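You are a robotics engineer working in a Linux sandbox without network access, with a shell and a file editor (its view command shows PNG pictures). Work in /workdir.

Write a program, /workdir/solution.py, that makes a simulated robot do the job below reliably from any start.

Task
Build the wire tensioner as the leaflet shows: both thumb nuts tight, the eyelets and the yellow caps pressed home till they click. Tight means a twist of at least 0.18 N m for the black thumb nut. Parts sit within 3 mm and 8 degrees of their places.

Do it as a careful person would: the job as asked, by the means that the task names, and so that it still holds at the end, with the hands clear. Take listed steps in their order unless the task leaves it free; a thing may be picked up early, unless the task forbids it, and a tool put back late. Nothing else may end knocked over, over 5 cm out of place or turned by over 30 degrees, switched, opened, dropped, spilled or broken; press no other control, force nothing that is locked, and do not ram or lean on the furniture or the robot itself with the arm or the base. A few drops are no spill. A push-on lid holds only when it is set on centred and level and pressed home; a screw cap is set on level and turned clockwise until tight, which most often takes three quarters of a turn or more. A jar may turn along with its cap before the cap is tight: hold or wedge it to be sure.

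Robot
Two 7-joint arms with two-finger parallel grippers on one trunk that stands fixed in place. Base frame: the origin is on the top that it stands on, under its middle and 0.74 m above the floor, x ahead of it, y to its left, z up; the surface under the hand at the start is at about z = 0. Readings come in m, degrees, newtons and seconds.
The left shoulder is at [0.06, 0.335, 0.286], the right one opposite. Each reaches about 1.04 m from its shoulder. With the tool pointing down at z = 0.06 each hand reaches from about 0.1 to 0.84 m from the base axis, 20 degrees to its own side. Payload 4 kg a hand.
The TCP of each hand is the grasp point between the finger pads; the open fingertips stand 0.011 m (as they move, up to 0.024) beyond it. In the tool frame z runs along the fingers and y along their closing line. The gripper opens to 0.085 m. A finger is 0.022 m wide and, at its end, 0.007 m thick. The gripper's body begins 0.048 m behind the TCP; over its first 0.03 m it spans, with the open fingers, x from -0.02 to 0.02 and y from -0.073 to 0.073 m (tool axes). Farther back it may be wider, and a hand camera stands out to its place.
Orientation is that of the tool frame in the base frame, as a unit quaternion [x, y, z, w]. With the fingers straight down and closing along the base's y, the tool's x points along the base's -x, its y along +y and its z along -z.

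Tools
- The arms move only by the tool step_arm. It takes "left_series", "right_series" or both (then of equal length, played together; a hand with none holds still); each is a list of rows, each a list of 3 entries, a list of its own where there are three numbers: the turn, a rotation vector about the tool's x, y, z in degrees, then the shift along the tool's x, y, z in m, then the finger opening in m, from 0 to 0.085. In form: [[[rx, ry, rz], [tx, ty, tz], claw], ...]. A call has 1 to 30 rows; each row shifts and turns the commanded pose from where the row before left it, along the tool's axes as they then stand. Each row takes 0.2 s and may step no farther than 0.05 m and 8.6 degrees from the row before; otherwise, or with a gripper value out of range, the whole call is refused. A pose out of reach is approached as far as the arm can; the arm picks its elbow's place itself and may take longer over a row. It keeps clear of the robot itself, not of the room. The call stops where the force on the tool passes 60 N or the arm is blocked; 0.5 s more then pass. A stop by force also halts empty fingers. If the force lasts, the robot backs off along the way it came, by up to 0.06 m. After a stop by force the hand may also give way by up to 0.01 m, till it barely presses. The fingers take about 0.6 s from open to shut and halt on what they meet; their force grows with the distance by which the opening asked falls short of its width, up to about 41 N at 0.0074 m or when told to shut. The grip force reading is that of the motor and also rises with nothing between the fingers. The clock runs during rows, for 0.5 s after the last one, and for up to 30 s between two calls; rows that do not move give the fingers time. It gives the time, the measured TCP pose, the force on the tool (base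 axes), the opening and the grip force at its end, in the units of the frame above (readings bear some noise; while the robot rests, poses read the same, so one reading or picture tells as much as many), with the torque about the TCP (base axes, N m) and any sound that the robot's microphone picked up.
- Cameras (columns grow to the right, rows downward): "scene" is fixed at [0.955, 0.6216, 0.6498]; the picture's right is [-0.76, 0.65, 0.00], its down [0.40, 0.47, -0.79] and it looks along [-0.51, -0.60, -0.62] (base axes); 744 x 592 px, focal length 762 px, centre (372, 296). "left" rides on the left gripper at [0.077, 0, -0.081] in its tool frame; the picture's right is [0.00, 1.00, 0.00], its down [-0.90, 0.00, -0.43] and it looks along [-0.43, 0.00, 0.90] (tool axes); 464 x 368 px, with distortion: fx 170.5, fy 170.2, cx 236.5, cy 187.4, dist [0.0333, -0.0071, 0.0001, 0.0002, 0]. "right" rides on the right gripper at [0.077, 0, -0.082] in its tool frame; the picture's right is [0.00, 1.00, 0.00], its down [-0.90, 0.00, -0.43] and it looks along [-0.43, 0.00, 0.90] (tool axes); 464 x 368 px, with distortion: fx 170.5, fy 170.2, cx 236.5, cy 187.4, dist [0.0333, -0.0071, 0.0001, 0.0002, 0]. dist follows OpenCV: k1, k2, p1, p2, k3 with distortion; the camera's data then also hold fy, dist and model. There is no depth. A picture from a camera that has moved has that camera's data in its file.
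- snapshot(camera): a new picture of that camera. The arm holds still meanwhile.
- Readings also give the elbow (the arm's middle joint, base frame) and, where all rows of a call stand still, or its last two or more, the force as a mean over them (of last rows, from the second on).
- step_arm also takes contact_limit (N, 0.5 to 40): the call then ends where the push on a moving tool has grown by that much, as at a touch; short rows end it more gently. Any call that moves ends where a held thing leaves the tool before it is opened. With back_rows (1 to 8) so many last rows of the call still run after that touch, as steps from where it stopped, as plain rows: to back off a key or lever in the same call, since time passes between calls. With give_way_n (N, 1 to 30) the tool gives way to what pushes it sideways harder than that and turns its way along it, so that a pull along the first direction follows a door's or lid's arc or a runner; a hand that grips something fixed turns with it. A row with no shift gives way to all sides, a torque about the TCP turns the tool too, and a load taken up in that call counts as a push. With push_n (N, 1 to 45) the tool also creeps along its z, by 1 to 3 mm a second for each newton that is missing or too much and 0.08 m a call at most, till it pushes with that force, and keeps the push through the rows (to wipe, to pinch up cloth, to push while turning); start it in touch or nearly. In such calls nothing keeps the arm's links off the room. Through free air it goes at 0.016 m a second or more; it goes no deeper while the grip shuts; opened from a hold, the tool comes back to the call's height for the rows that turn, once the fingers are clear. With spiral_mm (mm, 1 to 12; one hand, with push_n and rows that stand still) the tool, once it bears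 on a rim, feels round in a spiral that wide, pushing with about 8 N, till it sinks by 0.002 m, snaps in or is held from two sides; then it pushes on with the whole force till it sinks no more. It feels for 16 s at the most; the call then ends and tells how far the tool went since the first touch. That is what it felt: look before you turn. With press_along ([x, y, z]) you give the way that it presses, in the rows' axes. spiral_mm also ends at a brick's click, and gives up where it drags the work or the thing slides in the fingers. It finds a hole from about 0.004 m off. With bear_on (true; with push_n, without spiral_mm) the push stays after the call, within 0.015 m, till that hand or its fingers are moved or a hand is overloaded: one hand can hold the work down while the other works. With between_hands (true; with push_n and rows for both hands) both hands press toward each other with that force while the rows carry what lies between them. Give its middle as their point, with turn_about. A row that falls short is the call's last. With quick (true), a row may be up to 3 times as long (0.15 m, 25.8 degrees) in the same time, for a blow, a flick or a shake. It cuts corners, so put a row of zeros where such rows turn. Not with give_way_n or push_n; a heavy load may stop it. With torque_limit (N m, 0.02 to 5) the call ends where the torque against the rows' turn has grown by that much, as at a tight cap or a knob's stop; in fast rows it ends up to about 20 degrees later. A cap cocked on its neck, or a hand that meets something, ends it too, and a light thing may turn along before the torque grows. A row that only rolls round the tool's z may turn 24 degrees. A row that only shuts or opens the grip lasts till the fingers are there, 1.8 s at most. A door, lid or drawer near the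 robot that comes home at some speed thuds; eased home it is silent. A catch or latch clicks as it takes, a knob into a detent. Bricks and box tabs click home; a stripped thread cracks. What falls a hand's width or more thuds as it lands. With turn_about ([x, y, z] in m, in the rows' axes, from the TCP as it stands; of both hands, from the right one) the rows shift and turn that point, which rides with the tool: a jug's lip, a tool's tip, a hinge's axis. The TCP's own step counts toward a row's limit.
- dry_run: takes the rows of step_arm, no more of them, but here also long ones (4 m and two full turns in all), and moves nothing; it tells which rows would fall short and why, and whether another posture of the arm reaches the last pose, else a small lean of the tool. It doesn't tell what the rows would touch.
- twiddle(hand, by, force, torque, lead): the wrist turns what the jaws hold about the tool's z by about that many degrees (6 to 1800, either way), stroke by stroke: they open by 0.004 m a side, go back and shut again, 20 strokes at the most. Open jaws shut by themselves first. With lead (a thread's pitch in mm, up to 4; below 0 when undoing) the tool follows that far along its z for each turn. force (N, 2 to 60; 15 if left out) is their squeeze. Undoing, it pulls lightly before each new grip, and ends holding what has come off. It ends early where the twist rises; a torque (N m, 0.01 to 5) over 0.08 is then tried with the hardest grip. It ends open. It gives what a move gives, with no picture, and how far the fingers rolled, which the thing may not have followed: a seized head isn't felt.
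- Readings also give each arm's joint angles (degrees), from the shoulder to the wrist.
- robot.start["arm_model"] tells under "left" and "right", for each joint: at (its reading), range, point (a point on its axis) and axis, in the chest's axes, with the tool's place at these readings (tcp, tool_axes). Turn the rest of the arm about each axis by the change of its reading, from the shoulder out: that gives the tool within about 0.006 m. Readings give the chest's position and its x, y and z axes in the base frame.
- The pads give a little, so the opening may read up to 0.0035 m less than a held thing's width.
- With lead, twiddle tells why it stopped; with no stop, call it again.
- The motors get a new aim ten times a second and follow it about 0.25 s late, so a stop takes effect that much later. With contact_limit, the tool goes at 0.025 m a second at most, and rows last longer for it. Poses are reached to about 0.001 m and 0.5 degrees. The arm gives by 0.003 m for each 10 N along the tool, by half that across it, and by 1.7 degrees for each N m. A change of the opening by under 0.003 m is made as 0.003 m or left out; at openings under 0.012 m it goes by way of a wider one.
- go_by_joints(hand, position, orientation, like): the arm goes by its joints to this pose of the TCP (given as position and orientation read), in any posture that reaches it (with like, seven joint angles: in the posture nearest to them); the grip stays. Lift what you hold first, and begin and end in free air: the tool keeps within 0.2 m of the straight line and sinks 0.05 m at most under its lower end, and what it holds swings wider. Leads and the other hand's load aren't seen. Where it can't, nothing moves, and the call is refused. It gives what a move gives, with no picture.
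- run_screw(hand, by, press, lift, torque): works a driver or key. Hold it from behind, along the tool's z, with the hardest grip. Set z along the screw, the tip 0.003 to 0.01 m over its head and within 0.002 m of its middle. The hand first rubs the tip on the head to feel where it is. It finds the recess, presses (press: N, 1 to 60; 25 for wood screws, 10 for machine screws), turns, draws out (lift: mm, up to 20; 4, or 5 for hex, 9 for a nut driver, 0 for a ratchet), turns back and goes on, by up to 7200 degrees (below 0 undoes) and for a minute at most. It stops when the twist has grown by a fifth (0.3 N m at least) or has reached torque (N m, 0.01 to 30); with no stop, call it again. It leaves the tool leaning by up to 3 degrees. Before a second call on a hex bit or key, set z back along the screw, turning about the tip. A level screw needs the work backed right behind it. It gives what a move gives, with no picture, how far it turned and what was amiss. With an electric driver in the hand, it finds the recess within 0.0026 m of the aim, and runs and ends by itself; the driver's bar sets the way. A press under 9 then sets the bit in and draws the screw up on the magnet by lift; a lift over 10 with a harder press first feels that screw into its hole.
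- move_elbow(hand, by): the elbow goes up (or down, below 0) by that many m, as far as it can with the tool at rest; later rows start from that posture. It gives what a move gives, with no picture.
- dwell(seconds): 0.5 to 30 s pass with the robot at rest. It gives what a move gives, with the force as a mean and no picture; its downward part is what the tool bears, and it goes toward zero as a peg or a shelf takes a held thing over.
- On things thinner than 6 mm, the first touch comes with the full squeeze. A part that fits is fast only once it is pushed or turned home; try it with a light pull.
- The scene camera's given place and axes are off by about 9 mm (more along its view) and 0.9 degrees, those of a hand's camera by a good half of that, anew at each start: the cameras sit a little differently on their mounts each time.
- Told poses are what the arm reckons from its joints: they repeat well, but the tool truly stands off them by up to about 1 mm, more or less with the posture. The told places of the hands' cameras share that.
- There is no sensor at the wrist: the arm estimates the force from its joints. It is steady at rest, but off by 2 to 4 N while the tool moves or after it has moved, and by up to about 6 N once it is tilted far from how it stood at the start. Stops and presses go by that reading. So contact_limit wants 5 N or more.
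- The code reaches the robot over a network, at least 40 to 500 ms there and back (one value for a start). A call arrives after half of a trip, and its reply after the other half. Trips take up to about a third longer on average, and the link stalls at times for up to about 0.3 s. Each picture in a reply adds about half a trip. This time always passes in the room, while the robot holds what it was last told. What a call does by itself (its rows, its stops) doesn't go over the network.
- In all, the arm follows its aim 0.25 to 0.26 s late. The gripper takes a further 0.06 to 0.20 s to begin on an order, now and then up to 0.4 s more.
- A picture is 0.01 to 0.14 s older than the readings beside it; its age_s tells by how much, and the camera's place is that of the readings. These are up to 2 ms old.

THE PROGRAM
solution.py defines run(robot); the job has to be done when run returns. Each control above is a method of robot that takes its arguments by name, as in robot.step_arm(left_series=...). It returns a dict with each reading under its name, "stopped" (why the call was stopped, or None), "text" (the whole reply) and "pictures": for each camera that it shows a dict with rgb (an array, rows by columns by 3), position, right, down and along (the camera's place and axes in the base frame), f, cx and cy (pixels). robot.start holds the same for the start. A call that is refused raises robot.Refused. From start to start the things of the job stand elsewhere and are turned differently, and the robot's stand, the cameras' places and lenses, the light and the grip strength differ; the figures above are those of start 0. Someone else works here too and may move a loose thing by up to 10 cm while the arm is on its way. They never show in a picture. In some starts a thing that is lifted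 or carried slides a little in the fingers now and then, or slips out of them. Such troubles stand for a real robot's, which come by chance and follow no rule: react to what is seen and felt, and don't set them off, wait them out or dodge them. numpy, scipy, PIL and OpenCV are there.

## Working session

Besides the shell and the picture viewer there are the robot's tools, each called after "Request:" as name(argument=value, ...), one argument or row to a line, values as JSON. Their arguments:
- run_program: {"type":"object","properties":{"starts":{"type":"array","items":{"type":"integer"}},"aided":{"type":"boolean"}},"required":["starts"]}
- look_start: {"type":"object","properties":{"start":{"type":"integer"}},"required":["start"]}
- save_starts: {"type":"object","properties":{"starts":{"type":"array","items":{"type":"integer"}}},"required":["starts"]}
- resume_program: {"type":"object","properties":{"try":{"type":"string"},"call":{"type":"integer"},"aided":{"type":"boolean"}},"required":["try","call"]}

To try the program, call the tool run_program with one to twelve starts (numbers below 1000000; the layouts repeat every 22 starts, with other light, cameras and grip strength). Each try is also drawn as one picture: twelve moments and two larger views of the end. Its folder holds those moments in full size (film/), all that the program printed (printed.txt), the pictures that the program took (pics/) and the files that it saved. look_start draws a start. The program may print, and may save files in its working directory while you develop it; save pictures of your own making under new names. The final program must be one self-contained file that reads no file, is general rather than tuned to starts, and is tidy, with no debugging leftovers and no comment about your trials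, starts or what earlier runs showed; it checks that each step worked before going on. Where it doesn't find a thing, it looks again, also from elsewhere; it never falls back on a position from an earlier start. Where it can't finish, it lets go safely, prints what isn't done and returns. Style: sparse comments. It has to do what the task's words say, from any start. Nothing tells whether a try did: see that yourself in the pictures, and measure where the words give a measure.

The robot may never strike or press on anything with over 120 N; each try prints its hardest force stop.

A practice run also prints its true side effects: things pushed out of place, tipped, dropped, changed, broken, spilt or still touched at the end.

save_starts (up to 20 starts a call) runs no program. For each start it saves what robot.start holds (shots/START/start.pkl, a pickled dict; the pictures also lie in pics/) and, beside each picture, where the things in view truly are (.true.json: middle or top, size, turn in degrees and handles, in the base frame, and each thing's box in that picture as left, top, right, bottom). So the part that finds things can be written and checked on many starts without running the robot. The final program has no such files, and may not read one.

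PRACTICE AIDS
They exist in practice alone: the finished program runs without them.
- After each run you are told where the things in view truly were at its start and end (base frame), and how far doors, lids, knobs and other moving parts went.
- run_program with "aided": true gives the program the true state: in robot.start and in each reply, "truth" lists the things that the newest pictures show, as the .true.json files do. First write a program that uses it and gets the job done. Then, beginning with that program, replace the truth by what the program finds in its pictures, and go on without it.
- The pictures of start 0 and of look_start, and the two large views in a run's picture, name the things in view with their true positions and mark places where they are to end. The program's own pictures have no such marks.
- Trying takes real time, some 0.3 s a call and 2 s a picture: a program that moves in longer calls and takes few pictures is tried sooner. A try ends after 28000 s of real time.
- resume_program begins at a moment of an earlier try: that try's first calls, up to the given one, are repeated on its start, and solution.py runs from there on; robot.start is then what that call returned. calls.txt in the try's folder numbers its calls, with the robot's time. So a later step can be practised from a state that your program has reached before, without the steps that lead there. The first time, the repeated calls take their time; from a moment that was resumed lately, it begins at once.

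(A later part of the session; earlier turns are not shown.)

```bash
cd /workdir && cat src/b_vision.py
```

```text
# ---------------------------------------------------------------- vision

def shrunk(mask, size):
    return cv2.erode(mask.astype(np.uint8), np.ones((size, size), np.uint8)) > 0


class View:
    """One picture with its camera, sorted into table, plate, coloured things and black, grey or white ones.
    `mount` corrects the camera's told place."""

    def __init__(self, picture, mount=None):
        self.image = np.asarray(picture['rgb'], np.float32)
        self.told = frame_from(picture['position'], [picture['right'], picture['down'], picture['along']])
        self.focal = np.array([picture['f'], picture.get('fy', picture['f'])])
        self.centre = np.array([picture['cx'], picture['cy']])
        self.lens = np.array(picture.get('dist', np.zeros(5)), float)
        self.size = np.array(self.image.shape[1::-1])
        self.remount(np.zeros(6) if mount is None else mount)
        r, g, b = cv2.split(cv2.GaussianBlur(self.image, (0, 0), .6))
        tinted = (np.maximum(g, b) - r) / (np.maximum(g, b) + 10) > .2
        self.green, self.blue = tinted & (g > b), tinted & (b > 1.2 * g)
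        self.ground = self.green | self.blue
        self.warm = ~tinted & ((r - g > .12 * r + 8) | (g - b > .35 * g + 15) | (r - g > 18) & (b > g + 4))
        self.plain = ~tinted & ~self.warm

    def remount(self, mount):
        self.pose = self.told @ nudge(mount)
        self.eye = self.pose[:3, 3]

    def project(self, points, pose=None):
        local = carry(inv(self.pose if pose is None else pose), points)
        x, y = np.moveaxis(local[..., :2] / np.maximum(local[..., 2:], 1e-6), -1, 0)
        k1, k2, p1, p2 = self.lens[:4]
        r2 = x * x + y * y
        radial = 1 + k1 * r2 + k2 * r2 * r2
        bent = np.stack([x * radial + 2 * p1 * x * y + p2 * (r2 + 2 * x * x),
                         y * radial + p1 * (r2 + 2 * y * y) + 2 * p2 * x * y], -1)
        return np.where(r2[..., None] < 4.5, bent * self.focal + self.centre, -1e4)

    def shows(self, pixels, border=2):
        return ((pixels > border) & (pixels < self.size - 1 - border)).all(-1)

    def on_plane(self, pixels, z):
        matrix = np.array([[self.focal[0], 0, self.centre[0]], [0, self.focal[1], self.centre[1]], [0, 0, 1]])
        flat = cv2.undistortPoints(np.asarray(pixels, float).reshape(-1, 1, 2), matrix, self.lens)[:, 0]
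        rays = np.c_[flat, np.ones(len(flat))] @ self.pose[:3, :3].T
        return self.eye + rays * (z - self.eye[2]) / np.minimum(rays[:, 2:], -1e-3)

    def read(self, image, points):
        """The image's values where the points appear, and whether they do."""
        pixels = self.project(points)
        column, row = np.clip(pixels.round().astype(int), 0, self.size - 1).T
        return image[row, column], self.shows(pixels)

    def margin(self, kind, pose):
        """The pixels just inside the contour of a part."""
        shape = np.zeros(self.ground.shape, np.uint8)
        for prism in kind.prisms:
            top = rim(prism, LIGHT)[:, :3]
            pixels = self.project(carry(pose, np.vstack([top, top - (0, 0, prism[6] - prism[5])])))
            cv2.fillConvexPoly(shape, cv2.convexHull(pixels.round().astype(np.int32)), 1)
        return (shape > shrunk(shape, 17)) & shrunk(self.plain if kind.colour == 'plain' else self.warm, 5)

    def edges(self, outline, pose, reach, any_tone=False):
        """For each outline sample in view: its point, the edge found across it, the edge's normal, a weight."""
        normals = outline[:, 3:6] @ pose[:3, :3].T
        facing = ((self.eye - carry(pose, outline[:, :3])) * normals).sum(1) > 0
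        local = outline[:, :3] - np.outer(facing * outline[:, 6], (0, 0, 1))
        points = carry(pose, local)
        pixels = self.project(points)
        along = self.project(points + 1e-4 * np.cross(pose[:3, 2], normals)) - pixels
        across = along[:, ::-1] * (1, -1) / (norm(along, axis=1, keepdims=True) + 1e-12)
        across *= np.sign(((self.project(points + 1e-4 * normals) - pixels) * across).sum(1, keepdims=True))
        offsets = np.arange(-reach - 1.5, reach + 1.51, .25)
        lines = (pixels[:, None] + offsets[:, None] * across[:, None]).astype(np.float32)
        profile = cv2.remap(self.image, lines[..., 0], lines[..., 1], cv2.INTER_CUBIC)
        steps = profile[:, :-8] - profile[:, 8:]
        steps = norm(steps, axis=2) if any_tone else (steps * outline[:, None, 7:]).sum(2)
        peak = steps.argmax(1)
        inner = np.clip(peak, 2, steps.shape[1] - 3)
        before, at, after = (steps[np.arange(len(steps)), inner + k] for k in (-2, 0, 2))
        offset = offsets[4:-4][inner] + .25 * (before - after) / np.minimum(before - 2 * at + after, -1e-6)
        weight = (peak == inner) * (at > 14) * np.where(facing & (outline[:, 6] > 0), .5, 1.)
        seen = self.shows(pixels, reach + 2)
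        return local[seen], (pixels + offset[:, None] * across)[seen], across[seen], weight[seen]


def fit(views, outline, pose, reaches, free=(0, 1, 5), calibrate=False, any_tone=False):
    """Slides and turns `pose` in its own plane till the outline lies on the pictures' edges.
    Returns the pose, the share of the outline that was found there and, if asked, the cameras' mount."""
    free = list(free) + (list(range(6, 12)) if calibrate else [])
    state = np.zeros(12)
    stiffness = np.array([30, 30, 30, 3, 3, 3] * 2)[free]

    def misfit(values):
        placed = pose @ nudge(values[:6])
        if calibrate:
            for view in views:
                view.remount(values[6:])
        return np.concatenate([((view.project(carry(placed, points)) - found) * across).sum(1)
                               for view, (points, found, across, _) in zip(views, edges)])

    for reach in reaches:
        edges = [view.edges(outline, pose @ nudge(state[:6]), reach, any_tone) for view in views]
        weight = np.concatenate([edge[3] for edge in edges])
        errors = misfit(state)
        slopes = np.array([(misfit(state + 1e-5 * np.eye(12)[k]) - errors) / 1e-5 for k in free])
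        change = np.zeros(len(free))
        for _ in range(6):
            pull = slopes * weight / (1 + ((errors + change @ slopes) / max(.3, reach / 3 - .3)) ** 2)
            change = -np.linalg.solve(pull @ slopes.T + np.diag(stiffness ** 2), pull @ errors)
        state[free] += change
        errors = misfit(state)
    support = ((weight > 0) & (abs(errors) < .7)).sum() / max(len(weight), len(outline) / 2)
    return (pose @ nudge(state[:6]), support) + ((state[6:],) if calibrate else ())


def best_match(views, tests, layers, turns):
    """Tries a flat pose everywhere on the table. `tests` gives two masks of a view; a layer is (height, points,
    evidence), where `evidence` turns the numbers of views that pass each test at a place into a score."""
    cell, pad = 8 * MM, 48
    xs, ys = np.arange(-.4, 1.4, cell), np.arange(-.9, .9, cell)
    x, y = grid(xs, ys)
    counts = {height: np.zeros((2, len(x)), np.float32) for height, _, _ in layers}
    for view in views:
        masks = np.dstack(tests(view))
        for height in counts:
            values, seen = view.read(masks, np.c_[x, y, np.full(len(x), height)])
            counts[height] += values.T * seen
    maps = [np.pad(evidence(*counts[height]).astype(np.float32).reshape(len(ys), -1), pad)
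            for height, _, evidence in layers]
    best_score, best_pose = -np.inf, None
    for yaw in turns:
        score = 0
        for layer, (_, points, _) in zip(maps, layers):
            for i, j in (points @ frame(yaw=yaw)[:2, :2].T / cell).round().astype(int) + pad:
                score = score + layer[j:j + len(ys), i:i + len(xs)]
        k = score.argmax()
        if score.flat[k] > best_score:
            best_score, best_pose = score.flat[k], frame(x[k], y[k], 0, yaw)
    return best_pose, best_score / sum(len(points) for _, points, _ in layers)


def patch(xs, ys):
    return np.c_[tuple(grid(xs, ys))] * MM


ON_PLATE = patch(np.linspace(-138, 138, 10), np.linspace(-63, 63, 5))
OFF_PLATE = np.vstack([patch(np.linspace(-140, 140, 10), [-88, 88]), patch([-163, 163], np.linspace(-65, 65, 5))])


def find_plate(views):
    """The plate's rough pose, up to half a turn, or None."""
    layers = [(PLATE_TOP, ON_PLATE, lambda green, blue: np.sign(blue - green)),
              (PLATE_TOP, OFF_PLATE, lambda green, blue: np.sign(green - blue))]
    pose, score = best_match(views, lambda view: (view.green, view.blue), layers, np.arange(0, 180, 3))
    return pose if score > .25 else None


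def plate_has_left(view, plate):
    def showing(mask, points, height=PLATE_TOP):
        points = carry(plate, np.c_[points, np.full(len(points), height)])
        values, seen = view.read(mask, points)
        return values & seen & (norm(points - view.eye, axis=1) < min(.45, 2.5 * view.eye[2]))

    right = showing(view.blue, ON_PLATE).sum() + showing(view.green, OFF_PLATE).sum()
    wrong = showing(view.green, ON_PLATE).sum() + (showing(view.blue, OFF_PLATE) & showing(view.blue, OFF_PLATE, 0)).sum()
    return wrong > 3 + .06 * right


def find_leaflet(views):
    """The middle of the stand's front edge, x pointing to its back, or None. No ray through its face
    can have reached the table, and the table shows in front of it and on both sides."""
    def tests(view):
        blue = cv2.blur(view.blue.astype(np.float32), (25, 25))
        light = view.image[..., 2] > 90
        paper = cv2.blur((view.plain & light).astype(np.float32), (25, 25))
        return view.green | view.blue & (paper < .03), light & (paper > .1) & (blue > .02)

    half, slope = LEAFLET_WIDTH / 2, np.radians(LEAFLET_SLOPE)
    across = np.linspace(12 - half, half - 12, 12)
    layers = [(0., patch([-12, -30], across), lambda free, printed: np.sign(free) - .3)]
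    for up in (12, 60, 140, 220):
        back, height = up * np.cos(slope), round(up * np.sin(slope)) * MM
        layers += [(height, patch([back], across), lambda free, printed: np.where(free, -2, np.sign(printed))),
                   (height, patch([back - 8, back + 8], [-half - 14, half + 14]), lambda free, printed: np.sign(free))]
    pose, score = best_match(views, tests, layers, np.arange(0, 360, 4))
    if score < .3:
        return None
    foot = rim(block(20, 0, 40, LEAFLET_WIDTH, 0, 0), LIGHT, 120)
    foot[:, 2] = foot[:, 0] * np.tan(slope)
    near = [view for view in views if gap(view.pose, pose) < .7]
    return fit(near, foot[foot[:, 3] <= 0], pose, (10, 6, 3, 2))[0] if near else pose


@dataclass(eq=False)
class Thing:
    """A loose part, or with no kind anything else that lies on the table."""
    kind: str
    colour: str
    pose: np.ndarray
    prisms: list
    seen_from: float
    whiteness: float
    support: float = 0.
    felt: bool = False
    doubt: float = 0.

    def covers(self, other):
        inside = distance_to([(self.pose, self.prisms, 0)], raised(other.pose, 4 * MM)[:3, 3]) < 0
        alike = self.colour == other.colour
        reach = .75 * KINDS[other.kind].length if alike and other.kind and other.colour != 'plain' else 0
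        return gap(self.pose, other.pose) < max(16, reach) * MM or inside and alike

    def merge(self, new):
        """Keeps the better of two sightings."""
        if self.kind and not new.kind:
            better = new.seen_from < min(.8 * self.seen_from, .25)
        else:
            better = new.seen_from < max(1.15 * self.seen_from, .3) or new.kind and not self.kind
        if better:
            if not (self.felt and new.kind in LOOKALIKE):
                self.kind, self.prisms = new.kind, new.prisms
            self.colour, self.pose, self.seen_from, self.support = new.colour, new.pose, new.seen_from, new.support
        self.whiteness = min(self.whiteness, new.whiteness)
        return self


def colour_name(pixels):
    chroma = pixels[:, 0] - pixels[:, 1:].min(1)
    r, g, b = pixels[chroma >= np.median(chroma)].mean(0)
    hue = (g - b) / max(r - b, 1)
    return 'yellow' if hue > .62 else 'orange' if hue > .22 else 'red' if g < .55 * r else 'pink'


def identify(view, colour, whiteness, contour, ground):
    """The thing that a blob shows, by the outline that fits it best."""
    corners = view.on_plane(contour, ground + 6 * MM)[:, :2]
    (x, y), sides, angle = cv2.minAreaRect((corners / MM).astype(np.float32))
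    pose = frame(x * MM, y * MM, ground, angle)
    away = gap(pose, view.pose)
    if away > .75 or view.eye[2] < .4 * away:
        return None
    blur = 3 * away / view.focal[0] / MM
    slant = norm(pose[:2, 3] - view.eye[:2]) / view.eye[2]
    best = Thing(None, colour, pose, [block(0, 0, *sides, 0, 22 if max(sides) > 70 else 14)], away, whiteness)
    for name, kind in KINDS.items():
        spread = blur + slant * kind.height / MM
        if (kind.colour != colour or name == 'pad' or colour == 'plain' and (name == 'nut') != (whiteness < .38)
                or not .7 * kind.length - blur < max(sides) < 1.25 * kind.length + spread
                or not .7 * kind.width - blur < min(sides) < 1.3 * kind.width + spread):
            continue
        for yaw in [0] if kind.is_round else range(0, 360, 30 if name == 'eyelet' else 90):
            start = frame(*pose[:3, 3], yaw + angle * (not kind.is_round)) @ frame(4 * MM * (name == 'eyelet'))
            placed, support = fit([view], kind.outline, start, (4, 3, 2, 1.5), (0, 1) if kind.is_round else (0, 1, 5))
            if support > max(best.support, .5 if colour == 'plain' else .15) and gap(placed, start) < 12 * MM:
                best = Thing(name, colour, placed, kind.prisms, away, whiteness, support)
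    if best.kind is None and not (min(sides) > 10 + blur and max(sides) < 190):
        return None
    return best


def sight(view, ground_at):
    """All things that stand out whole against the table or the plate."""
    table = np.median(view.image[view.green][:, 1]) if view.green.any() else 140.
    things = []
    for family, mask in (('warm', view.warm), ('plain', view.plain & shrunk(~view.warm, 3))):
        contours, tree = cv2.findContours(mask.astype(np.uint8), cv2.RETR_CCOMP, cv2.CHAIN_APPROX_NONE)
        for contour, links in zip(contours, tree[0] if contours else ()):
            if links[3] >= 0 or not 8 <= len(contour) < 900 or not view.shows(contour).all():
                continue
            blob = cv2.drawContours(np.zeros(mask.shape, np.uint8), [contour], 0, 1, -1) > 0
            ground = ground_at(view.on_plane(contour.mean(0), PLATE_TOP)[0])
            if (view.ground if ground else view.green)[shrunk(~blob, 5) > shrunk(~blob, 11)].mean() < .4:
                continue
            pixels = view.image[blob & mask]
            whiteness = np.percentile(pixels[:, 0], 70) / min(255, 1.7 * table)
            colour = colour_name(pixels) if family == 'warm' else family
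            things.append(identify(view, colour, whiteness, contour, ground))
    return [thing for thing in things if thing]
```

```bash
cd /workdir && cat src/c_arm.py src/d_bench.py
```

```text
# ---------------------------------------------------------------- the arms

class Chain:
    """An arm's joints (radians), from the robot's own description of them. Works on whole arrays of postures."""
    MIDDLE = np.radians([0, 45, 0, 80, 0, 60, 0])
    LEEWAY = np.radians([150, 70, 90, 61, 140, 50, 156])

    def __init__(self, model, chest):
        self.zero = np.radians(model['at'])
        self.limits = np.radians(model['range']).T
        self.points = carry(chest, np.array(model['point']))
        self.axes = np.array(model['axis']) @ chest[:3, :3].T
        self.axes /= norm(self.axes, axis=1, keepdims=True)
        self.crosses = np.array([np.cross(np.eye(3), axis) for axis in self.axes])
        self.tool = chest @ frame_from(model['tcp'], model['tool_axes'])
        self.shoulder = self.points[1]
        limbs = np.diff([*self.points[1::2], self.tool[:3, 3]], axis=0)
        self.lengths = norm(limbs, axis=1)
        self.signs = np.ones(7)
        self.signs[::2] = np.sign((self.axes[::2] * np.vstack([(0, 0, 1), limbs])).sum(1))
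        self.flange = self.tool[:3, :3]
        for axis, angle in zip('zyzyzyz', self.zero * self.signs):
            self.flange = Rotation.from_euler(axis, -angle).as_matrix() @ self.flange

    def forward(self, q):
        """The tool's pose, and each joint's point and axis."""
        T = np.tile(np.eye(4), (len(q), 1, 1))
        points, axes = np.empty((2, len(q), 7, 3))
        for i, cross in enumerate(self.crosses):
            angle = (q[:, i] - self.zero[i])[:, None, None]
            points[:, i], axes[:, i] = T[:, :3, :3] @ self.points[i] + T[:, :3, 3], T[:, :3, :3] @ self.axes[i]
            T[:, :3, :3] = T[:, :3, :3] @ (np.eye(3) + np.sin(angle) * cross + (1 - np.cos(angle)) * cross @ cross)
            T[:, :3, 3] = points[:, i] - T[:, :3, :3] @ self.points[i]
        return T @ self.tool, points, axes

    def settle(self, q, goals, rounds=4):
        """The least change of the postures that reaches the poses; NaN where it doesn't."""
        for _ in range(rounds):
            T, points, axes = self.forward(q)
            rotation = Rotation.from_matrix(goals[..., :3, :3] @ T[:, :3, :3].transpose(0, 2, 1)).as_rotvec()
            error = np.c_[goals[..., :3, 3] - T[:, :3, 3], rotation]
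            slopes = np.dstack([np.cross(axes, T[:, None, :3, 3] - points), axes])
            change = slopes @ np.linalg.solve(slopes.transpose(0, 2, 1) @ slopes + 1e-5 * np.eye(6), error[..., None])
            q = q + change[..., 0].clip(-.4, .4)
        return np.where(norm(error, axis=1, keepdims=True) < 3e-3, q, np.nan)

    def posture(self, goals):
        """The postures with the elbow up."""
        upper, fore, hand = self.lengths
        x, y, z = (goals[:, :3, 3] - hand * goals[:, :3, 2] - self.shoulder).T
        bend = np.arccos(np.clip((x * x + y * y + z * z - upper ** 2 - fore ** 2) / (2 * upper * fore), -1, .99))
        lean = np.arctan2(np.hypot(x, y), z) - np.arctan2(fore * np.sin(bend), upper + fore * np.cos(bend))
        swing = np.arctan2(y, x)
        forearm = Rotation.from_euler('ZY', np.c_[swing, lean + bend]).as_matrix()
        W = forearm.transpose(0, 2, 1) @ goals[:, :3, :3] @ self.flange.T
        wrist = np.c_[np.arctan2(W[:, 1, 2], W[:, 0, 2]), np.arccos(W[:, 2, 2].clip(-1, 1)),
                      np.arctan2(W[:, 2, 1], -W[:, 2, 0])]
        return self.settle(np.c_[swing, lean, 0 * swing, bend, wrist] * self.signs, goals)

    def strain(self, q):
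        """How awkward each posture is; infinite near a joint's end or with the wrist stretched out."""
        used = abs(q - self.MIDDLE) / self.LEEWAY
        strain = (used ** 4).sum(1) + .5 * used[:, 6] ** 2 + 4 * np.exp(-(q[:, 5] / .45) ** 2)
        return np.where((used < 1).all(1), strain, np.inf)

    def follow(self, q, poses):
        """The postures through which the robot takes the arm along the poses, or None where it can't."""
        trail = [q]
        for pose in poses:
            q = self.settle(q[None], pose, 3)[0]
            within = (abs(q) < np.maximum(self.limits[1] - .06, abs(trail[-1]) + .002)).all()
            if not within or q[5] < min(.14, trail[0][5] - .05):
                return None
            trail.append(q)
        return np.array(trail[1:])

    def spheres(self, q, hand):
        """Centres and radii of spheres that cover the hand and the limbs."""
        T, points, _ = self.forward(q)
        shoulder, elbow, wrist = points[:, 1:2], points[:, 3:4], points[:, 5:6]
        upper, fore = np.linspace(.35, 1, 5)[:, None], np.linspace(.2, 1, 5)[:, None]
        centres = np.hstack([carry(T, hand[:, :3]), shoulder + upper * (elbow - shoulder), elbow + fore * (wrist - elbow)])
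        return centres, np.r_[hand[:, 3], [.065] * 5, [.056] * 5]

    def solids(self, q):
        T, points, _ = self.forward(q[None])
        solids = [(T[0], [cylinder(0, 0, 48, -360, -130), block(24, 0, 160, 150, -190, 25)], 20 * MM)]
        for start, (x, y, z), length in zip(points[0, 1::2], np.diff(points[0, 1::2], axis=0), self.lengths):
            limb = frame(*start, *np.degrees([np.arctan2(y, x), np.arctan2(np.hypot(x, y), z)]))
            solids.append((limb, [cylinder(0, 0, 55, -45, length / MM + 50)], 15 * MM))
        return solids


def hand_spheres(opening):
    """Rows of x, y, z and radius in the tool's frame."""
    half, tip = opening / 2 / MM, tip_length(opening) / MM
    side = ([(x, half + 3.5, tip - 3.5, 3.5) for x in (-8, 0, 8)]
            + [(x, half + 7, tip - z, 7) for x in (-5, 5) for z in (12, 22, 32)]
            + [(x, half + 15, tip - 46, 14) for x in (-7, 7)]
            + [(0, 32 + half / 2, -52, 22), (0, 50, -80, 25), (42, 20, -165, 38)])
    middle = [(0, 0, -68, 24), (-36, 0, -97, 27), (0, 0, -112, 44), (50, 0, -100, 24), (84, 0, -95, 28),
              (0, 0, -160, 51), (0, 0, -210, 51), (0, 0, -260, 51)]
    return np.vstack([side, np.multiply(side, (1, -1, 1, 1)), middle]) * MM


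def line(start, goal, stride=40 * MM):
    count = int(np.ceil(max(gap(start, goal) / stride, norm(turn(start, goal)) / 7.5, 1)))
    return [between(start, goal, k / count) for k in range(1, count + 1)]


def aloft(pose):
    return raised(pose, max(.22 - pose[2, 3], 0))


@dataclass
class Load:
    """A part in the hand: its pose in the tool's frame, and pixels that it covered when it was taken."""
    kind: str
    grip: Grip
    pose: np.ndarray
    opening: float
    pixels: np.ndarray = None


class Arm:
    """`pose` is where the tool is measured to be, `aim` where the rows so far have sent it."""

    def __init__(self, robot, side):
        self.robot, self.side = robot, side
        start = robot.start
        self.chain = Chain(start['arm_model'][side], frame_from(start['chest position'], start['chest axes']))
        self.mount = np.zeros(6)
        self.load = self.parking = None
        self.clicked = False
        self.read(start)
        self.claw = min(self.opening, .085)
        self.first_view = View(start['pictures'][side])
        self.camera = inv(self.pose) @ self.first_view.told

    def read(self, reply):
        axes = Rotation.from_quat(reply[self.side + '_orientation']).as_matrix().T
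        self.pose = self.aim = frame_from(reply[self.side + '_position'], axes)
        self.joints = np.radians(reply[self.side + '_joint angles'])
        self.force, self.opening = np.array(reply[self.side + '_ft_force']), reply[self.side + '_opening']
        self.stopped = reply.get('stopped')
        heard = ' '.join(text for text in reply.get('text', '').splitlines() if text.startswith('heard'))
        if 'snap' in heard or 'pop' in heard:
            self.clicked = heard.rfind('snap') > heard.rfind('pop')

    def call(self, control, **arguments):
        try:
            reply = getattr(self.robot, control)(**arguments)
        except self.robot.Refused as refusal:
            raise Retry(f'{control} was refused: {refusal}') from None
        self.read(reply)
        return reply

    def view(self):
        return View(self.robot.snapshot(camera=self.side)['pictures'][self.side], self.mount)

    def held_in(self, view):
        """The kind of the held part and its pose when the picture was taken, in a list."""
        return [(self.load.kind, view.told @ inv(self.camera) @ self.load.pose)] if self.load else []

    def rows(self, poses):
        return [[turn(a, b).round(5).tolist(), (inv(a) @ b)[:3, 3].round(7).tolist(), self.claw]
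                for a, b in zip([self.aim, *poses], poses)]

    def play(self, poses, **options):
        rows = self.rows(poses)
        for first in range(0, len(rows), 30):
            self.call('step_arm', **{self.side + '_series': rows[first:first + 30]}, **options)
            if self.stopped:
                break
        else:
            self.aim = poses[-1]
        if self.has_lost_load():
            raise Retry(f'the {self.load.kind} slipped out of the fingers')

    def has_lost_load(self):
        return self.load and self.opening < .6 * self.load.opening

    def allows(self, poses):
        rows = self.rows(poses[::-(len(poses) // 31 + 1)][::-1])
        return 'short' not in self.robot.dry_run(**{self.side + '_series': rows})['text']

    def is_at(self, goal, within=2.5 * MM):
        return gap(self.pose, goal) < within and norm(turn(self.pose, goal)) < 1.5

    def move(self, goal, within=2.5 * MM):
        """Goes straight through free air, and mends what it misses."""
        for _ in range(3):
            self.play(line(self.aim, goal))
            self.aim = between(self.aim, self.pose, .6 if self.is_at(goal) else 1)
            if self.stopped or self.is_at(goal, within):
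                break
        if self.stopped or not self.is_at(goal):
            raise Retry(f'the {self.side} hand did not get there: {self.stopped or "out of reach"}')

    def feel(self, goal):
        """Goes slowly toward the goal, as far as the first touch."""
        start = self.aim
        self.play(line(start, goal, 3 * MM), contact_limit=6)
        if self.stopped:
            way = goal[:3, 3] - start[:3, 3]
            self.aim = between(start, goal, (self.pose - start)[:3, 3] @ way / (way @ way))

    def dab(self, place):
        """Hops to above the place and presses lightly on it; returns how far below it the tool got."""
        above = raised(place, 3 * MM)
        clear = raised(self.aim, above[2, 3] - self.aim[2, 3])
        self.play([clear, clear, above, above, raised(place, -4 * MM)])
        return place[2, 3] - self.pose[2, 3]

    def search(self, place, depth, dabs):
        """Dabs ever farther round the place till the held part sinks that deep, then lets the hole centre it."""
        for k in range(dabs):
            x, y = .8 * MM * np.sqrt(k) * np.array([np.cos(2.4 * k), np.sin(2.4 * k)])
            if self.dab(frame(x, y) @ place) > depth:
                self.play([frame(*(self.pose - self.aim)[:3, 3] - (0, 0, 3 * MM)) @ self.aim])
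                return True
        return False

    def press(self, force, floor):
        """Pushes down, giving way sideways, till something clicks home; then eases off without pulling."""
        start = self.force
        for _ in range(24):
            if self.clicked or self.force[2] > force or self.pose[2, 3] < floor:
                break
            sideways = np.clip(.2 * (self.force - start)[:2], -.8, .8)
            self.play([frame(*sideways * MM, -2 * MM) @ self.aim])
            if self.stopped:
                return
        self.play([raised(self.aim, max(self.pose[2, 3] - self.aim[2, 3] - MM, 0))])

    def set_claw(self, claw):
        self.claw = claw
        self.play([self.aim])

    def let_go(self):
        opening, self.load = self.load.grip.opening, None
        self.set_claw(opening)

    def hand(self):
        """Spheres round the hand and what it holds."""
        if not self.load:
            return hand_spheres(max(self.opening, self.claw))
        kind = KINDS[self.load.kind]
        points = kind.outline[::3, :3] * (1, 1, .5)
        radii = np.full(len(points), kind.height / 2 + 2 * MM)
        return np.vstack([hand_spheres(self.load.grip.width), np.c_[carry(self.load.pose, points), radii]])

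    def lift_elbow(self):
        upright = self.chain.posture(self.pose[None])[0]
        elbows = self.chain.forward(np.array([self.joints, upright]))[1][:, 3]
        if norm(elbows[0] - elbows[1]) > .07:
            self.call('move_elbow', hand=self.side, by=.2)

    def swing(self, posture):
        """Goes by the joints, well above the table."""
        goal = self.chain.forward(posture[None])[0][0]
        self.move(aloft(self.pose))
        self.call('go_by_joints', hand=self.side, position=goal[:3, 3].tolist(), like=np.degrees(posture).tolist(),
                  orientation=Rotation.from_matrix(goal[:3, :3]).as_quat().tolist())

    def unwind(self):
        """Takes the usual posture where the arm stands twisted."""
        upright = self.chain.posture(aloft(self.pose)[None])[0]
        upright[6] = np.clip(upright[6] + 2 * np.pi * np.round((self.joints[6] - upright[6]) / 2 / np.pi), -2.7, 2.7)
        if np.isfinite(upright).all() and abs(self.joints - upright)[:6].max() > np.radians(70):
            self.swing(upright)

    def path(self, postures):
        """Tool poses, a row apart, as the joints go straight from one posture to the next."""
        poses = []
        for a, b in zip(postures, postures[1:]):
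            fine = self.chain.forward(np.linspace(a, b, 300))[0]
            fine[:, 2, 3] = np.maximum(fine[:, 2, 3], np.linspace(fine[0, 2, 3], fine[-1, 2, 3], 300))
            rows = np.cumsum(np.maximum(gap(fine[:-1], fine[1:]) / .04, norm(turn(fine[:-1], fine[1:]), axis=1) / 7))
            marks = np.linspace(0, rows[-1], int(rows[-1]) + 2)[1:]
            poses += poses[-1:] + list(fine[1:][np.searchsorted(rows, marks - 1e-9)])
        return poses


# ---------------------------------------------------------------- what is known of the table

ARM_BASES = np.array([(.06, .335), (.06, -.335)])
ROBOT = [(frame(), [cylinder(0, 0, 48, 0, 110), block(-22, 0, 176, 60, 82, 108)], 6 * MM),
         (frame(-.015, 0, .1, pitch=-15.7), [cylinder(0, 0, 26, 0, 650)], 15 * MM),
         (frame(), [cylinder(*base / MM, 47, 0, 300) for base in ARM_BASES], 12 * MM)]


class Bench:
    def __init__(self):
        self.plate = self.leaflet = None
        self.lever = LEVER_SEAT
        self.things, self.fitted = [], []
        self.slack = 0.
        x, y = grid(np.arange(-.2, 1.08, .025), np.arange(-.7, .71, .025))
        self.cells = np.c_[x, y, 0 * x]
        self.unseen = np.ones(len(x))
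        self.bare = np.zeros(len(x), bool)
        self.footholds = list(ARM_BASES)

    def seat(self, step):
        base = self.plate @ self.lever if step.on_lever else self.plate
        return base @ (self.lever if step.kind == 'lever' else step.seat)

    def fixtures(self):
        """The robot's own body, the leaflet and the wall behind it."""
        if self.leaflet is None:
            return ROBOT
        face = self.leaflet @ frame(pitch=-LEAFLET_SLOPE)
        wall = frame(yaw=90 * round(yaw_of(self.leaflet) / 90))
        wall = wall @ frame(max(self.leaflet[:2, 3] @ wall[:2, 0] + LEAFLET_DEPTH * MM, (ARM_BASES @ wall[:2, 0]).max() + .11))
        return ROBOT + [(face, [block(LEAFLET_FACE / 2, 0, LEAFLET_FACE, LEAFLET_WIDTH, -5, 0)], 12 * MM - self.slack),
                        (self.leaflet, [block(LEAFLET_DEPTH / 2, 0, LEAFLET_DEPTH, LEAFLET_WIDTH, 0, 4)], 8 * MM - self.slack),
                        (wall, [block(1000, 0, 2000, 6000, -100, 3000)], 10 * MM)]

    def solids(self, without=None):
        """Everything to keep clear of; `slack` comes off the margins where a part is hemmed in."""
        solids = [(thing.pose, thing.prisms, MM + .008 * thing.seen_from - self.slack)
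                  for thing in self.things if thing is not without]
        if self.plate is not None:
            solids += [(frame(*self.plate[:2, 3], 0, yaw_of(self.plate)), PLATE, .5 * MM)]
            solids += [(self.seat(step), KINDS[step.kind].prisms, 0) for step in self.fitted]
        return solids + self.fixtures()

    def ground_at(self, point):
        on_plate = self.plate is not None and distance_to([(self.plate, PLATE[:1], 0)], point) < 3 * MM
        return PLATE_TOP if on_plate else 0.

    def is_loose(self, thing, view, held):
        """Whether a sighting is neither of the plate's own, nor of the robot's, nor of a held or fitted part."""
        if distance_to(self.fixtures(), thing.pose[:3, 3]) < 0 or thing.pose[2, 3] > PLATE_TOP / 2 and not thing.kind:
            return False
        ray = np.linspace(raised(thing.pose, thing.prisms[0][6] / 2)[:3, 3], view.eye, 120)
        parts = held + [(step.kind, self.seat(step)) for step in self.fitted]
        alike = [(pose, KINDS[kind].prisms, 0) for kind, pose in parts if KINDS[kind].colour == thing.colour or not thing.kind]
        return distance_to(alike, ray).min() > 2 * MM

    def note(self, view, held):
        """Brings the list of things up to date; returns those that the picture shows."""
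        shown = []
        for new in sight(view, self.ground_at):
            if not self.is_loose(new, view, held):
                continue
            same = [old for old in self.things if old not in shown and old.covers(new)]
            if same:
                new = min(same, key=lambda old: gap(old.pose, new.pose)).merge(new)
            else:
                self.things.append(new)
            shown.append(new)

        def bare(points, size):
            values, seen = view.read(shrunk(view.ground, size), points)
            seen &= norm(points - view.eye, axis=-1) < min(.55, 1.9 * view.eye[2])
            return values & seen, seen

        def is_stale(old):
            return (bare(raised(old.pose, 5 * MM)[None, :3, 3], 7)[0][0]
                    or any(new.kind and new.seen_from < .3 and old.covers(new) for new in shown))

        empty, seen = bare(self.cells, 11)
        self.unseen *= np.where(empty, 0, np.where(seen, .6, 1))
        self.bare |= empty
        self.things = [thing for thing in self.things if thing in shown or not is_stale(thing)]
        self.sort_lookalikes()
        return shown

    def wanted(self, kind):
        return sum(step.kind == kind and step not in self.fitted for step in STEPS)

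    def of_kind(self, kind):
        return [thing for thing in self.things if thing.kind == kind]

    def sort_lookalikes(self):
        """Steel looks darker than a pad from some side or other; the grip tells for sure."""
        unsure = sorted((thing for thing in self.things if thing.kind in LOOKALIKE and not thing.felt),
                        key=lambda thing: thing.whiteness)
        discs = self.wanted('disc') - sum(thing.felt for thing in self.of_kind('disc'))
        pads = self.wanted('pad') - sum(thing.felt for thing in self.of_kind('pad'))
        for i, thing in enumerate(unsure):
            whole = len(unsure) >= discs + pads or min(discs, pads) <= 0
            thing.kind = 'disc' if (i < discs if whole else thing.whiteness < .9) else 'pad'
            thing.prisms = KINDS[thing.kind].prisms

    def lies_free(self, thing):
        feet = carry(thing.pose, KINDS[thing.kind].outline[:, :3] * (1, 1, 0))
        return thing.support > .55 and distance_to(self.solids(thing)[:-len(self.fixtures())], feet).min() > 0

    def free_spots(self, radius):
        """Places seen bare, with that much room, between things that are known to stand on the table."""
        cells = self.cells[self.bare]
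        cells = cells[Delaunay(self.footholds).find_simplex(cells[:, :2]) >= 0]
        room = distance_to(self.solids(), cells + (0, 0, 5 * MM))
        return cells[room > min(radius, room.max() - 10 * MM)]
```

```bash
cd /workdir && sed -n 1,330p src/e_job.py
```

```text
# ---------------------------------------------------------------- getting about

NO_HAND = np.empty((0, 4))


def approach(poses, step=None):
    """Where the hand starts straight down and where it works; on the table, first where it stops to look."""
    if step:
        return np.stack([raised(poses, max(step.entry + 10 * MM, 25 * MM)), poses])
    return np.stack([raised(poses @ frame(z=-40 * MM), 40 * MM), raised(poses, 25 * MM), poses])


class Pilot:
    """Moves one arm at a time clear of everything known, the other one parked."""

    def __init__(self, robot, bench):
        self.bench = bench
        self.arms = [Arm(robot, side) for side in ('left', 'right')]
        self.shunned = []
        self.choose_parking()

    def other(self, arm):
        return self.arms[arm is self.arms[0]]

    def is_parked(self, arm):
        return arm.is_at(arm.parking)

    def around(self, arm, radii, swings, heights, tilts=(0,)):
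        """Tool poses round the arm's shoulder, the camera outward; swings count toward the arm's own side."""
        radius, swing, z, tilt = grid(radii, swings, heights, tilts)
        x, y, _ = arm.chain.shoulder
        swing = swing * np.sign(y)
        return tool_frame(x + radius * np.cos(np.radians(swing)), y + radius * np.sin(np.radians(swing)), z, swing, tilt)

    def choose_parking(self):
        for arm in self.arms:
            poses = self.around(arm, [.33], [50, 35, 20, 10, 0, -10], [.25, .33, .41])
            centres, radii = arm.chain.spheres(arm.chain.posture(poses), hand_spheres(.085))
            room = (distance_to(self.bench.fixtures(), centres) - radii).min(1)
            liking = poses[:, 1, 3] * np.sign(arm.chain.shoulder[1]) - .3 * poses[:, 2, 3] + 50 * np.minimum(room, .02)
            arm.parking = poses[liking.argmax()]

    def room(self, arm, postures, hand, others, without=None):
        """Each posture's distance from the nearest obstacle, and from the table."""
        centres, radii = arm.chain.spheres(postures, hand)
        solids = self.bench.solids(without) + self.other(arm).chain.solids(others)
        if without:
            solids.append((without.pose, without.prisms, 0))
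        return (distance_to(solids, centres) - radii).min(1), (centres[..., 2] - radii).min(1)

    def effort(self, arm, stages, opening, target=None):
        """How awkward it is to go through each column of poses; infinite where it can't be done."""
        other = self.other(arm)
        postures = arm.chain.posture(stages.reshape(-1, 4, 4)).reshape(len(stages), -1, 7)
        effort = np.max([arm.chain.strain(q) for q in postures], axis=0)
        able = np.isfinite(effort)
        if able.any():
            room, height = np.reshape(self.room(arm, postures[:, able].reshape(-1, 7), hand_spheres(opening),
                                                other.chain.posture(other.parking[None])[0], target), (2, len(stages), -1))
            tight = (1 - np.minimum(room / (15 * MM), 1)).sum(0)
            effort[able] += np.where(np.minimum(room, height).min(0) > 0, .7 * tight, np.inf)
        for side, pose in self.shunned:
            if side == arm.side:
                effort += 3 * ((gap(pose, stages) < .03) & (abs(stages - pose).max((2, 3)) < .3)).any(0)
        return effort

    def grip_efforts(self, arm, poses, choices, step=None, target=None):
        """The effort of each grip (rows) on a part at each pose (columns)."""
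        efforts = np.empty((len(choices), len(poses)))
        for opening in {grip.opening for grip in choices}:
            alike = [i for i, grip in enumerate(choices) if grip.opening == opening]
            tools = np.concatenate([poses @ choices[i].pose for i in alike])
            efforts[alike] = self.effort(arm, approach(tools, step), opening, target).reshape(len(alike), -1)
        return efforts

    def look_down(self, arm, pose):
        """Goes above the pose, turned as little as lets the camera see the plate steeply."""
        heading, tilt, rise = grid(yaw_of(pose) + np.arange(-180, 180, 30), [-30, -15, 0, 15, 30, 40], [.055, .11])
        poses = tool_frame(*pose[:2, 3], pose[2, 3] + rise, heading, tilt)
        dislike = norm(turn(pose, poses), axis=1) / 20 + 20 * rise + np.maximum(-tilt, 0) / 2
        self.travel(arm, poses[np.argmin(self.effort(arm, poses[None], arm.opening) + dislike)])

    def clearance(self, arm, sweeps):
        """The least room along each run of postures."""
        room = np.min(self.room(arm, sweeps.reshape(-1, 7), arm.hand(), self.other(arm).joints), axis=0)
        return room.reshape(sweeps.shape[:-1]).min(-1)

    def detours(self, arm, start, end, need):
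        """Grows a tree of clear steps from either end; gives the ways on which the two meet."""
        def nearest(postures, branches):
            tips = np.array([branch[-1] for branch in branches])
            index = norm(postures[:, None] - tips, axis=2).argmin(1)
            clear = self.clearance(arm, np.linspace(postures, tips[index], 16, axis=1)) > need
            return [branches[i] + [posture] for i, posture in zip(index[clear], postures[clear])], np.flatnonzero(clear)

        chain, random = arm.chain, np.random.default_rng(len(self.shunned))
        open_air = chain.posture(self.around(arm, [.32, .45], np.arange(-75, 46, 15), [.2, .34]))
        lowest = chain.forward(np.array([start, end]))[0][:, 2, 3].min()
        trees = [[start]], [[end]]
        for growing, other in [trees, trees[::-1]] * 10:
            open_air[:, 6] = random.uniform(*sorted([start[6], end[6]]), len(open_air))
            nearby = [growing[i][-1] for i in random.integers(len(growing), size=70)]
            aims = np.vstack([open_air[::2], nearby + random.normal(0, (.07, .1, 0, .14, .1, .14, .2), (70, 7))])
            aims = aims[np.isfinite(chain.strain(aims)) & (chain.forward(aims)[0][:, 2, 3] > lowest)]
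            grown = nearest(aims, growing)[0]
            if grown:
                growing += grown
                ways = [grown[i] + rest[-2::-1] for rest, i in zip(*nearest(np.array([way[-1] for way in grown]), other))]
                for way in sorted(ways, key=lambda way: norm(np.diff(way, axis=0), axis=1).sum())[:6]:
                    yield way if growing is trees[0] else way[::-1]

    def clear_route(self, arm, goal, onward):
        """Tries ways through the joints' space: straight, over the top, then round about."""
        chain, others, refusals = arm.chain, self.other(arm).joints, 0
        start, end = chain.settle(arm.joints[None], arm.pose)[0], chain.posture(goal[None])[0]
        if not np.isfinite([start, end]).all():
            return None
        need = min(self.clearance(arm, start[None]), np.clip(self.clearance(arm, end[None]), 0, 15 * MM)) - 3 * MM
        plain = [[start, end]] + [[start, chain.settle(start[None], raised(arm.pose, height), 8)[0],
                                   chain.posture(raised(goal, height)[None])[0], end] for height in (.05, .12, .2)]
        for route in concatenated(plain, self.detours(arm, start, end, need)):
            poses = arm.path(route) if np.isfinite(route).all() else None
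            trail = chain.follow(arm.joints, poses + onward) if poses else None
            if trail is None or onward and self.room(arm, trail[len(poses):], NO_HAND, others)[0].min() < -10 * MM:
                continue
            trail = np.vstack([arm.joints, trail[:len(poses)]])
            if self.clearance(arm, np.linspace(trail[:-1], trail[1:], 5).reshape(-1, 7)) > min(need, max(need - 5 * MM, 0)):
                if arm.allows(poses + onward):
                    return poses
                refusals += 1
                if refusals == 4:
                    break
        return None

    def travel(self, arm, goal, then=None):
        """Takes the hand through free air to the goal, such that it can `then` go straight on."""
        if not self.is_parked(self.other(arm)):
            self.park(self.other(arm))
        self.fly(arm, goal, [] if then is None else line(goal, then))

    def swing_over(self, arm, goal):
        posture = arm.chain.posture(aloft(goal)[None])[0]
        sweep = np.linspace(arm.chain.settle(arm.joints[None], aloft(arm.pose), 8)[0], posture, 60)
        if np.isfinite(sweep).all() and self.clearance(arm, sweep) > 10 * MM:
            arm.swing(posture)

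    def fly(self, arm, goal, onward):
        try:
            poses = self.clear_route(arm, goal, onward)
            for remedy in (arm.lift_elbow, lambda: self.swing_over(arm, goal), arm.unwind):
                if poses is None:
                    remedy()
                    poses = self.clear_route(arm, goal, onward)
            if poses is None:
                raise Retry(f'no clear way for the {arm.side} arm')
            arm.play(poses)
            arm.aim = arm.pose
            if arm.stopped or gap(arm.pose, goal) > .02:
                raise Retry(f'the {arm.side} arm was held up: {arm.stopped}')
            if not arm.is_at(goal):
                arm.move(goal)
            arm.lift_elbow()
        except Retry:
            self.shunned.append((arm.side, goal))
            raise

    def park(self, arm):
        self.rise(arm)
        self.fly(arm, arm.parking, [])

    def rise(self, arm):
        """Straight up, till the hand is above everything on the table."""
        hand = arm.hand()
        short = .07 - (carry(arm.pose, hand[:, :3])[:, 2] - hand[:, 3]).min()
        if short > 5 * MM:
            arm.move(raised(arm.pose, short))


# ---------------------------------------------------------------- the job

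# At first these parts only settle a little into their place: by at least this much more than beside it.
SHALLOW = {'pad': .7 * MM, 'nut': 1.3 * MM, 'eyelet': MM}


@dataclass
class Pick:
    arm: Arm
    thing: Thing
    grip: Grip
    turn: np.ndarray
    direct: bool
    effort: float

    @property
    def pose(self):
        return self.thing.pose @ self.turn @ self.grip.pose


class Builder:
    def __init__(self, robot):
        self.robot, self.bench = robot, Bench()
        self.pilot = Pilot(robot, self.bench)
        self.arms = self.pilot.arms
        self.plate_moved = False
        self.lost_at = None
        self.shown, self.clicked = [], []
        self.tries, self.slides, self.screwed = Counter(), Counter(), Counter()

    # ---- looking

    def look(self, arm):
        view = arm.view()
        self.plate_moved |= self.bench.plate is not None and plate_has_left(view, self.bench.plate)
        self.shown = self.bench.note(view, arm.held_in(view))
        return view

    def scene(self):
        return View(self.robot.snapshot(camera='scene')['pictures']['scene'])

    def survey(self, found, focus):
        """Looks from place after place, each showing the most of what is unseen near the focus."""
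        bench, views, options = self.bench, [], []
        for arm in self.arms:
            poses = self.pilot.around(arm, [.3, .42, .54, .66], np.arange(-100, 61, 20), [.16, .26], [-15, 0, 25])
            for pose in poses[self.pilot.effort(arm, poses[None], .085) < 2.5]:
                eye = pose @ arm.camera
                pixels = arm.first_view.project(bench.cells, eye)
                near = norm(bench.cells - eye[:3, 3], axis=1) < min(.5, 1.7 * eye[2, 3])
                options.append((arm, pose, near & arm.first_view.shows(pixels, 15) & (pixels[:, 1] < 210)))
        likely = np.exp(-norm(bench.cells - focus, axis=1) ** 2 / .2) * (distance_to(bench.fixtures(), bench.cells) > 0)
        for _ in range(16):
            if found(views) or not options:
                break
            gains = [(bench.unseen * likely)[cells].sum() / (1 + gap(arm.pose, pose) + self.pilot.is_parked(arm))
                     for arm, pose, cells in options]
            arm, pose, _ = options.pop(int(np.argmax(gains)))
            with suppress(Retry):
                self.pilot.travel(arm, pose)
                views.append(self.look(arm))
        return views

    def views_of_plate(self, arm, place):
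        """Pictures from all round the wrist's range."""
        heading, tilt, away = grid(np.arange(0, 360, 15), [0, 20], [.25, .32])
        poses = tool_frame(*place[:3, 3], heading, tilt) @ frame(.18 * away - .077, 0, .081 - away)
        effort = self.pilot.effort(arm, poses[None], .085) + 5 * away
        rolls = np.degrees(arm.chain.posture(poses)[:, 6])
        views = []
        for i, roll in enumerate(np.array([115, 40, -40, -115]) * (1 if arm.joints[6] > 0 else -1)):
            choice = np.where(np.isfinite(effort), effort + abs(rolls - roll) / 15 + abs(tilt - 20 * (i % 2)) / 20, np.inf)
            if np.isfinite(choice.min()):
                effort[choice.argmin()] = np.inf
                with suppress(Retry):
                    self.pilot.travel(arm, poses[choice.argmin()])
                    views.append(arm.view())
        return views

    def locate_plate(self, arm, rough, calibrate=False):
        """Finds the plate exactly, and on it how the hand's camera sits."""
        self.bench.plate = rough
        views = self.views_of_plate(arm, rough)
        rough = find_plate(views) if views else None
        if rough is None:
            raise Retry('the plate is not to be seen')
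        tries = [fit(views, PLATE_OUTLINE, rough @ frame(yaw=yaw), (12, 8, 5, 3, 2, 1.5, 1.5), calibrate=calibrate)
                 for yaw in (0, 180)]
        plate, support, *mount = max(tries, key=lambda result: result[1])
        if support < .4:
            raise Retry('the plate is not to be made out')
        self.bench.plate, self.plate_moved = plate, False
        arm.mount = mount[0] if mount else arm.mount
        for view in views:
            view.remount(arm.mount)
            self.bench.note(view, arm.held_in(view))
        return views

    def follow_plate(self, arm):
        """A picture for work on the plate, which is measured anew in it."""
        view, bench = self.look(arm), self.bench
        plate, support = fit([view], PLATE_OUTLINE, frame(*bench.plate[:2, 3], 0, yaw_of(bench.plate)),
                             (12, 6, 3, 1.5), (0, 1, 2, 5))
        if self.plate_moved or support < .25:
            self.plate_moved = True
            raise Retry('the plate is not where it was')
        bench.plate = plate
        if any(step.kind == 'lever' for step in bench.fitted):
            lever, support = fit([view], KINDS['lever'].outline, plate @ LEVER_SEAT, (3, 2, 1.5))
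            bench.lever = inv(plate) @ lever if support > .3 else bench.lever
        return view

    def find_plate_again(self, arm):
        rough = find_plate([self.scene(), arm.view()])
        self.locate_plate(arm, self.bench.plate if rough is None else rough)

    def get_bearings(self):
        bench = self.bench
        views = [self.scene()] + [arm.first_view for arm in self.arms]
        bench.leaflet = find_leaflet(views)
        self.pilot.choose_parking()
        for arm in self.arms:
            arm.unwind()
            arm.lift_elbow()
        views += self.survey(lambda more: find_plate(views + more) is not None, (.4, 0, 0))
        bench.plate = find_plate(views)
        if bench.plate is None:
            raise Retry('the plate is not to be seen')
        for arm in self.arms:
            views += self.locate_plate(arm, bench.plate, calibrate=True)
            arm.first_view.remount(arm.mount)
        leaflet = find_leaflet(views)
        bench.leaflet = bench.leaflet if leaflet is None else leaflet
        self.survey(lambda _: all(len(bench.of_kind(kind)) >= bench.wanted(kind) for kind in KINDS), bench.plate[:3, 3])
        bench.footholds += [thing.pose[:2, 3] for thing in bench.things if thing.kind] + [bench.plate[:2, 3]]

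    # ---- taking and putting down

    def seat_efforts(self, arm, step, choices):
        seats = self.bench.seat(step) @ KINDS[step.kind].turns
        return self.pilot.grip_efforts(arm, seats, choices, step) + max(self.tries[arm, step] - 1, 0)

    def picks(self, step):
        """The easiest ways to take each part to the seat, or else to a place from which that is easy."""
        bench, kind = self.bench, KINDS[step.kind]
        onward = {arm: self.seat_efforts(arm, step, kind.fitting).min(1) + [grip.penalty for grip in kind.fitting]
                  for arm in self.arms}
        detour = 2.5 + min(efforts.min() for efforts in onward.values())
        for thing, arm, direct in product(bench.of_kind(step.kind), self.arms, (True, False)):
            choices = kind.fitting if direct else kind.moving
            if direct and not bench.lies_free(thing):
```

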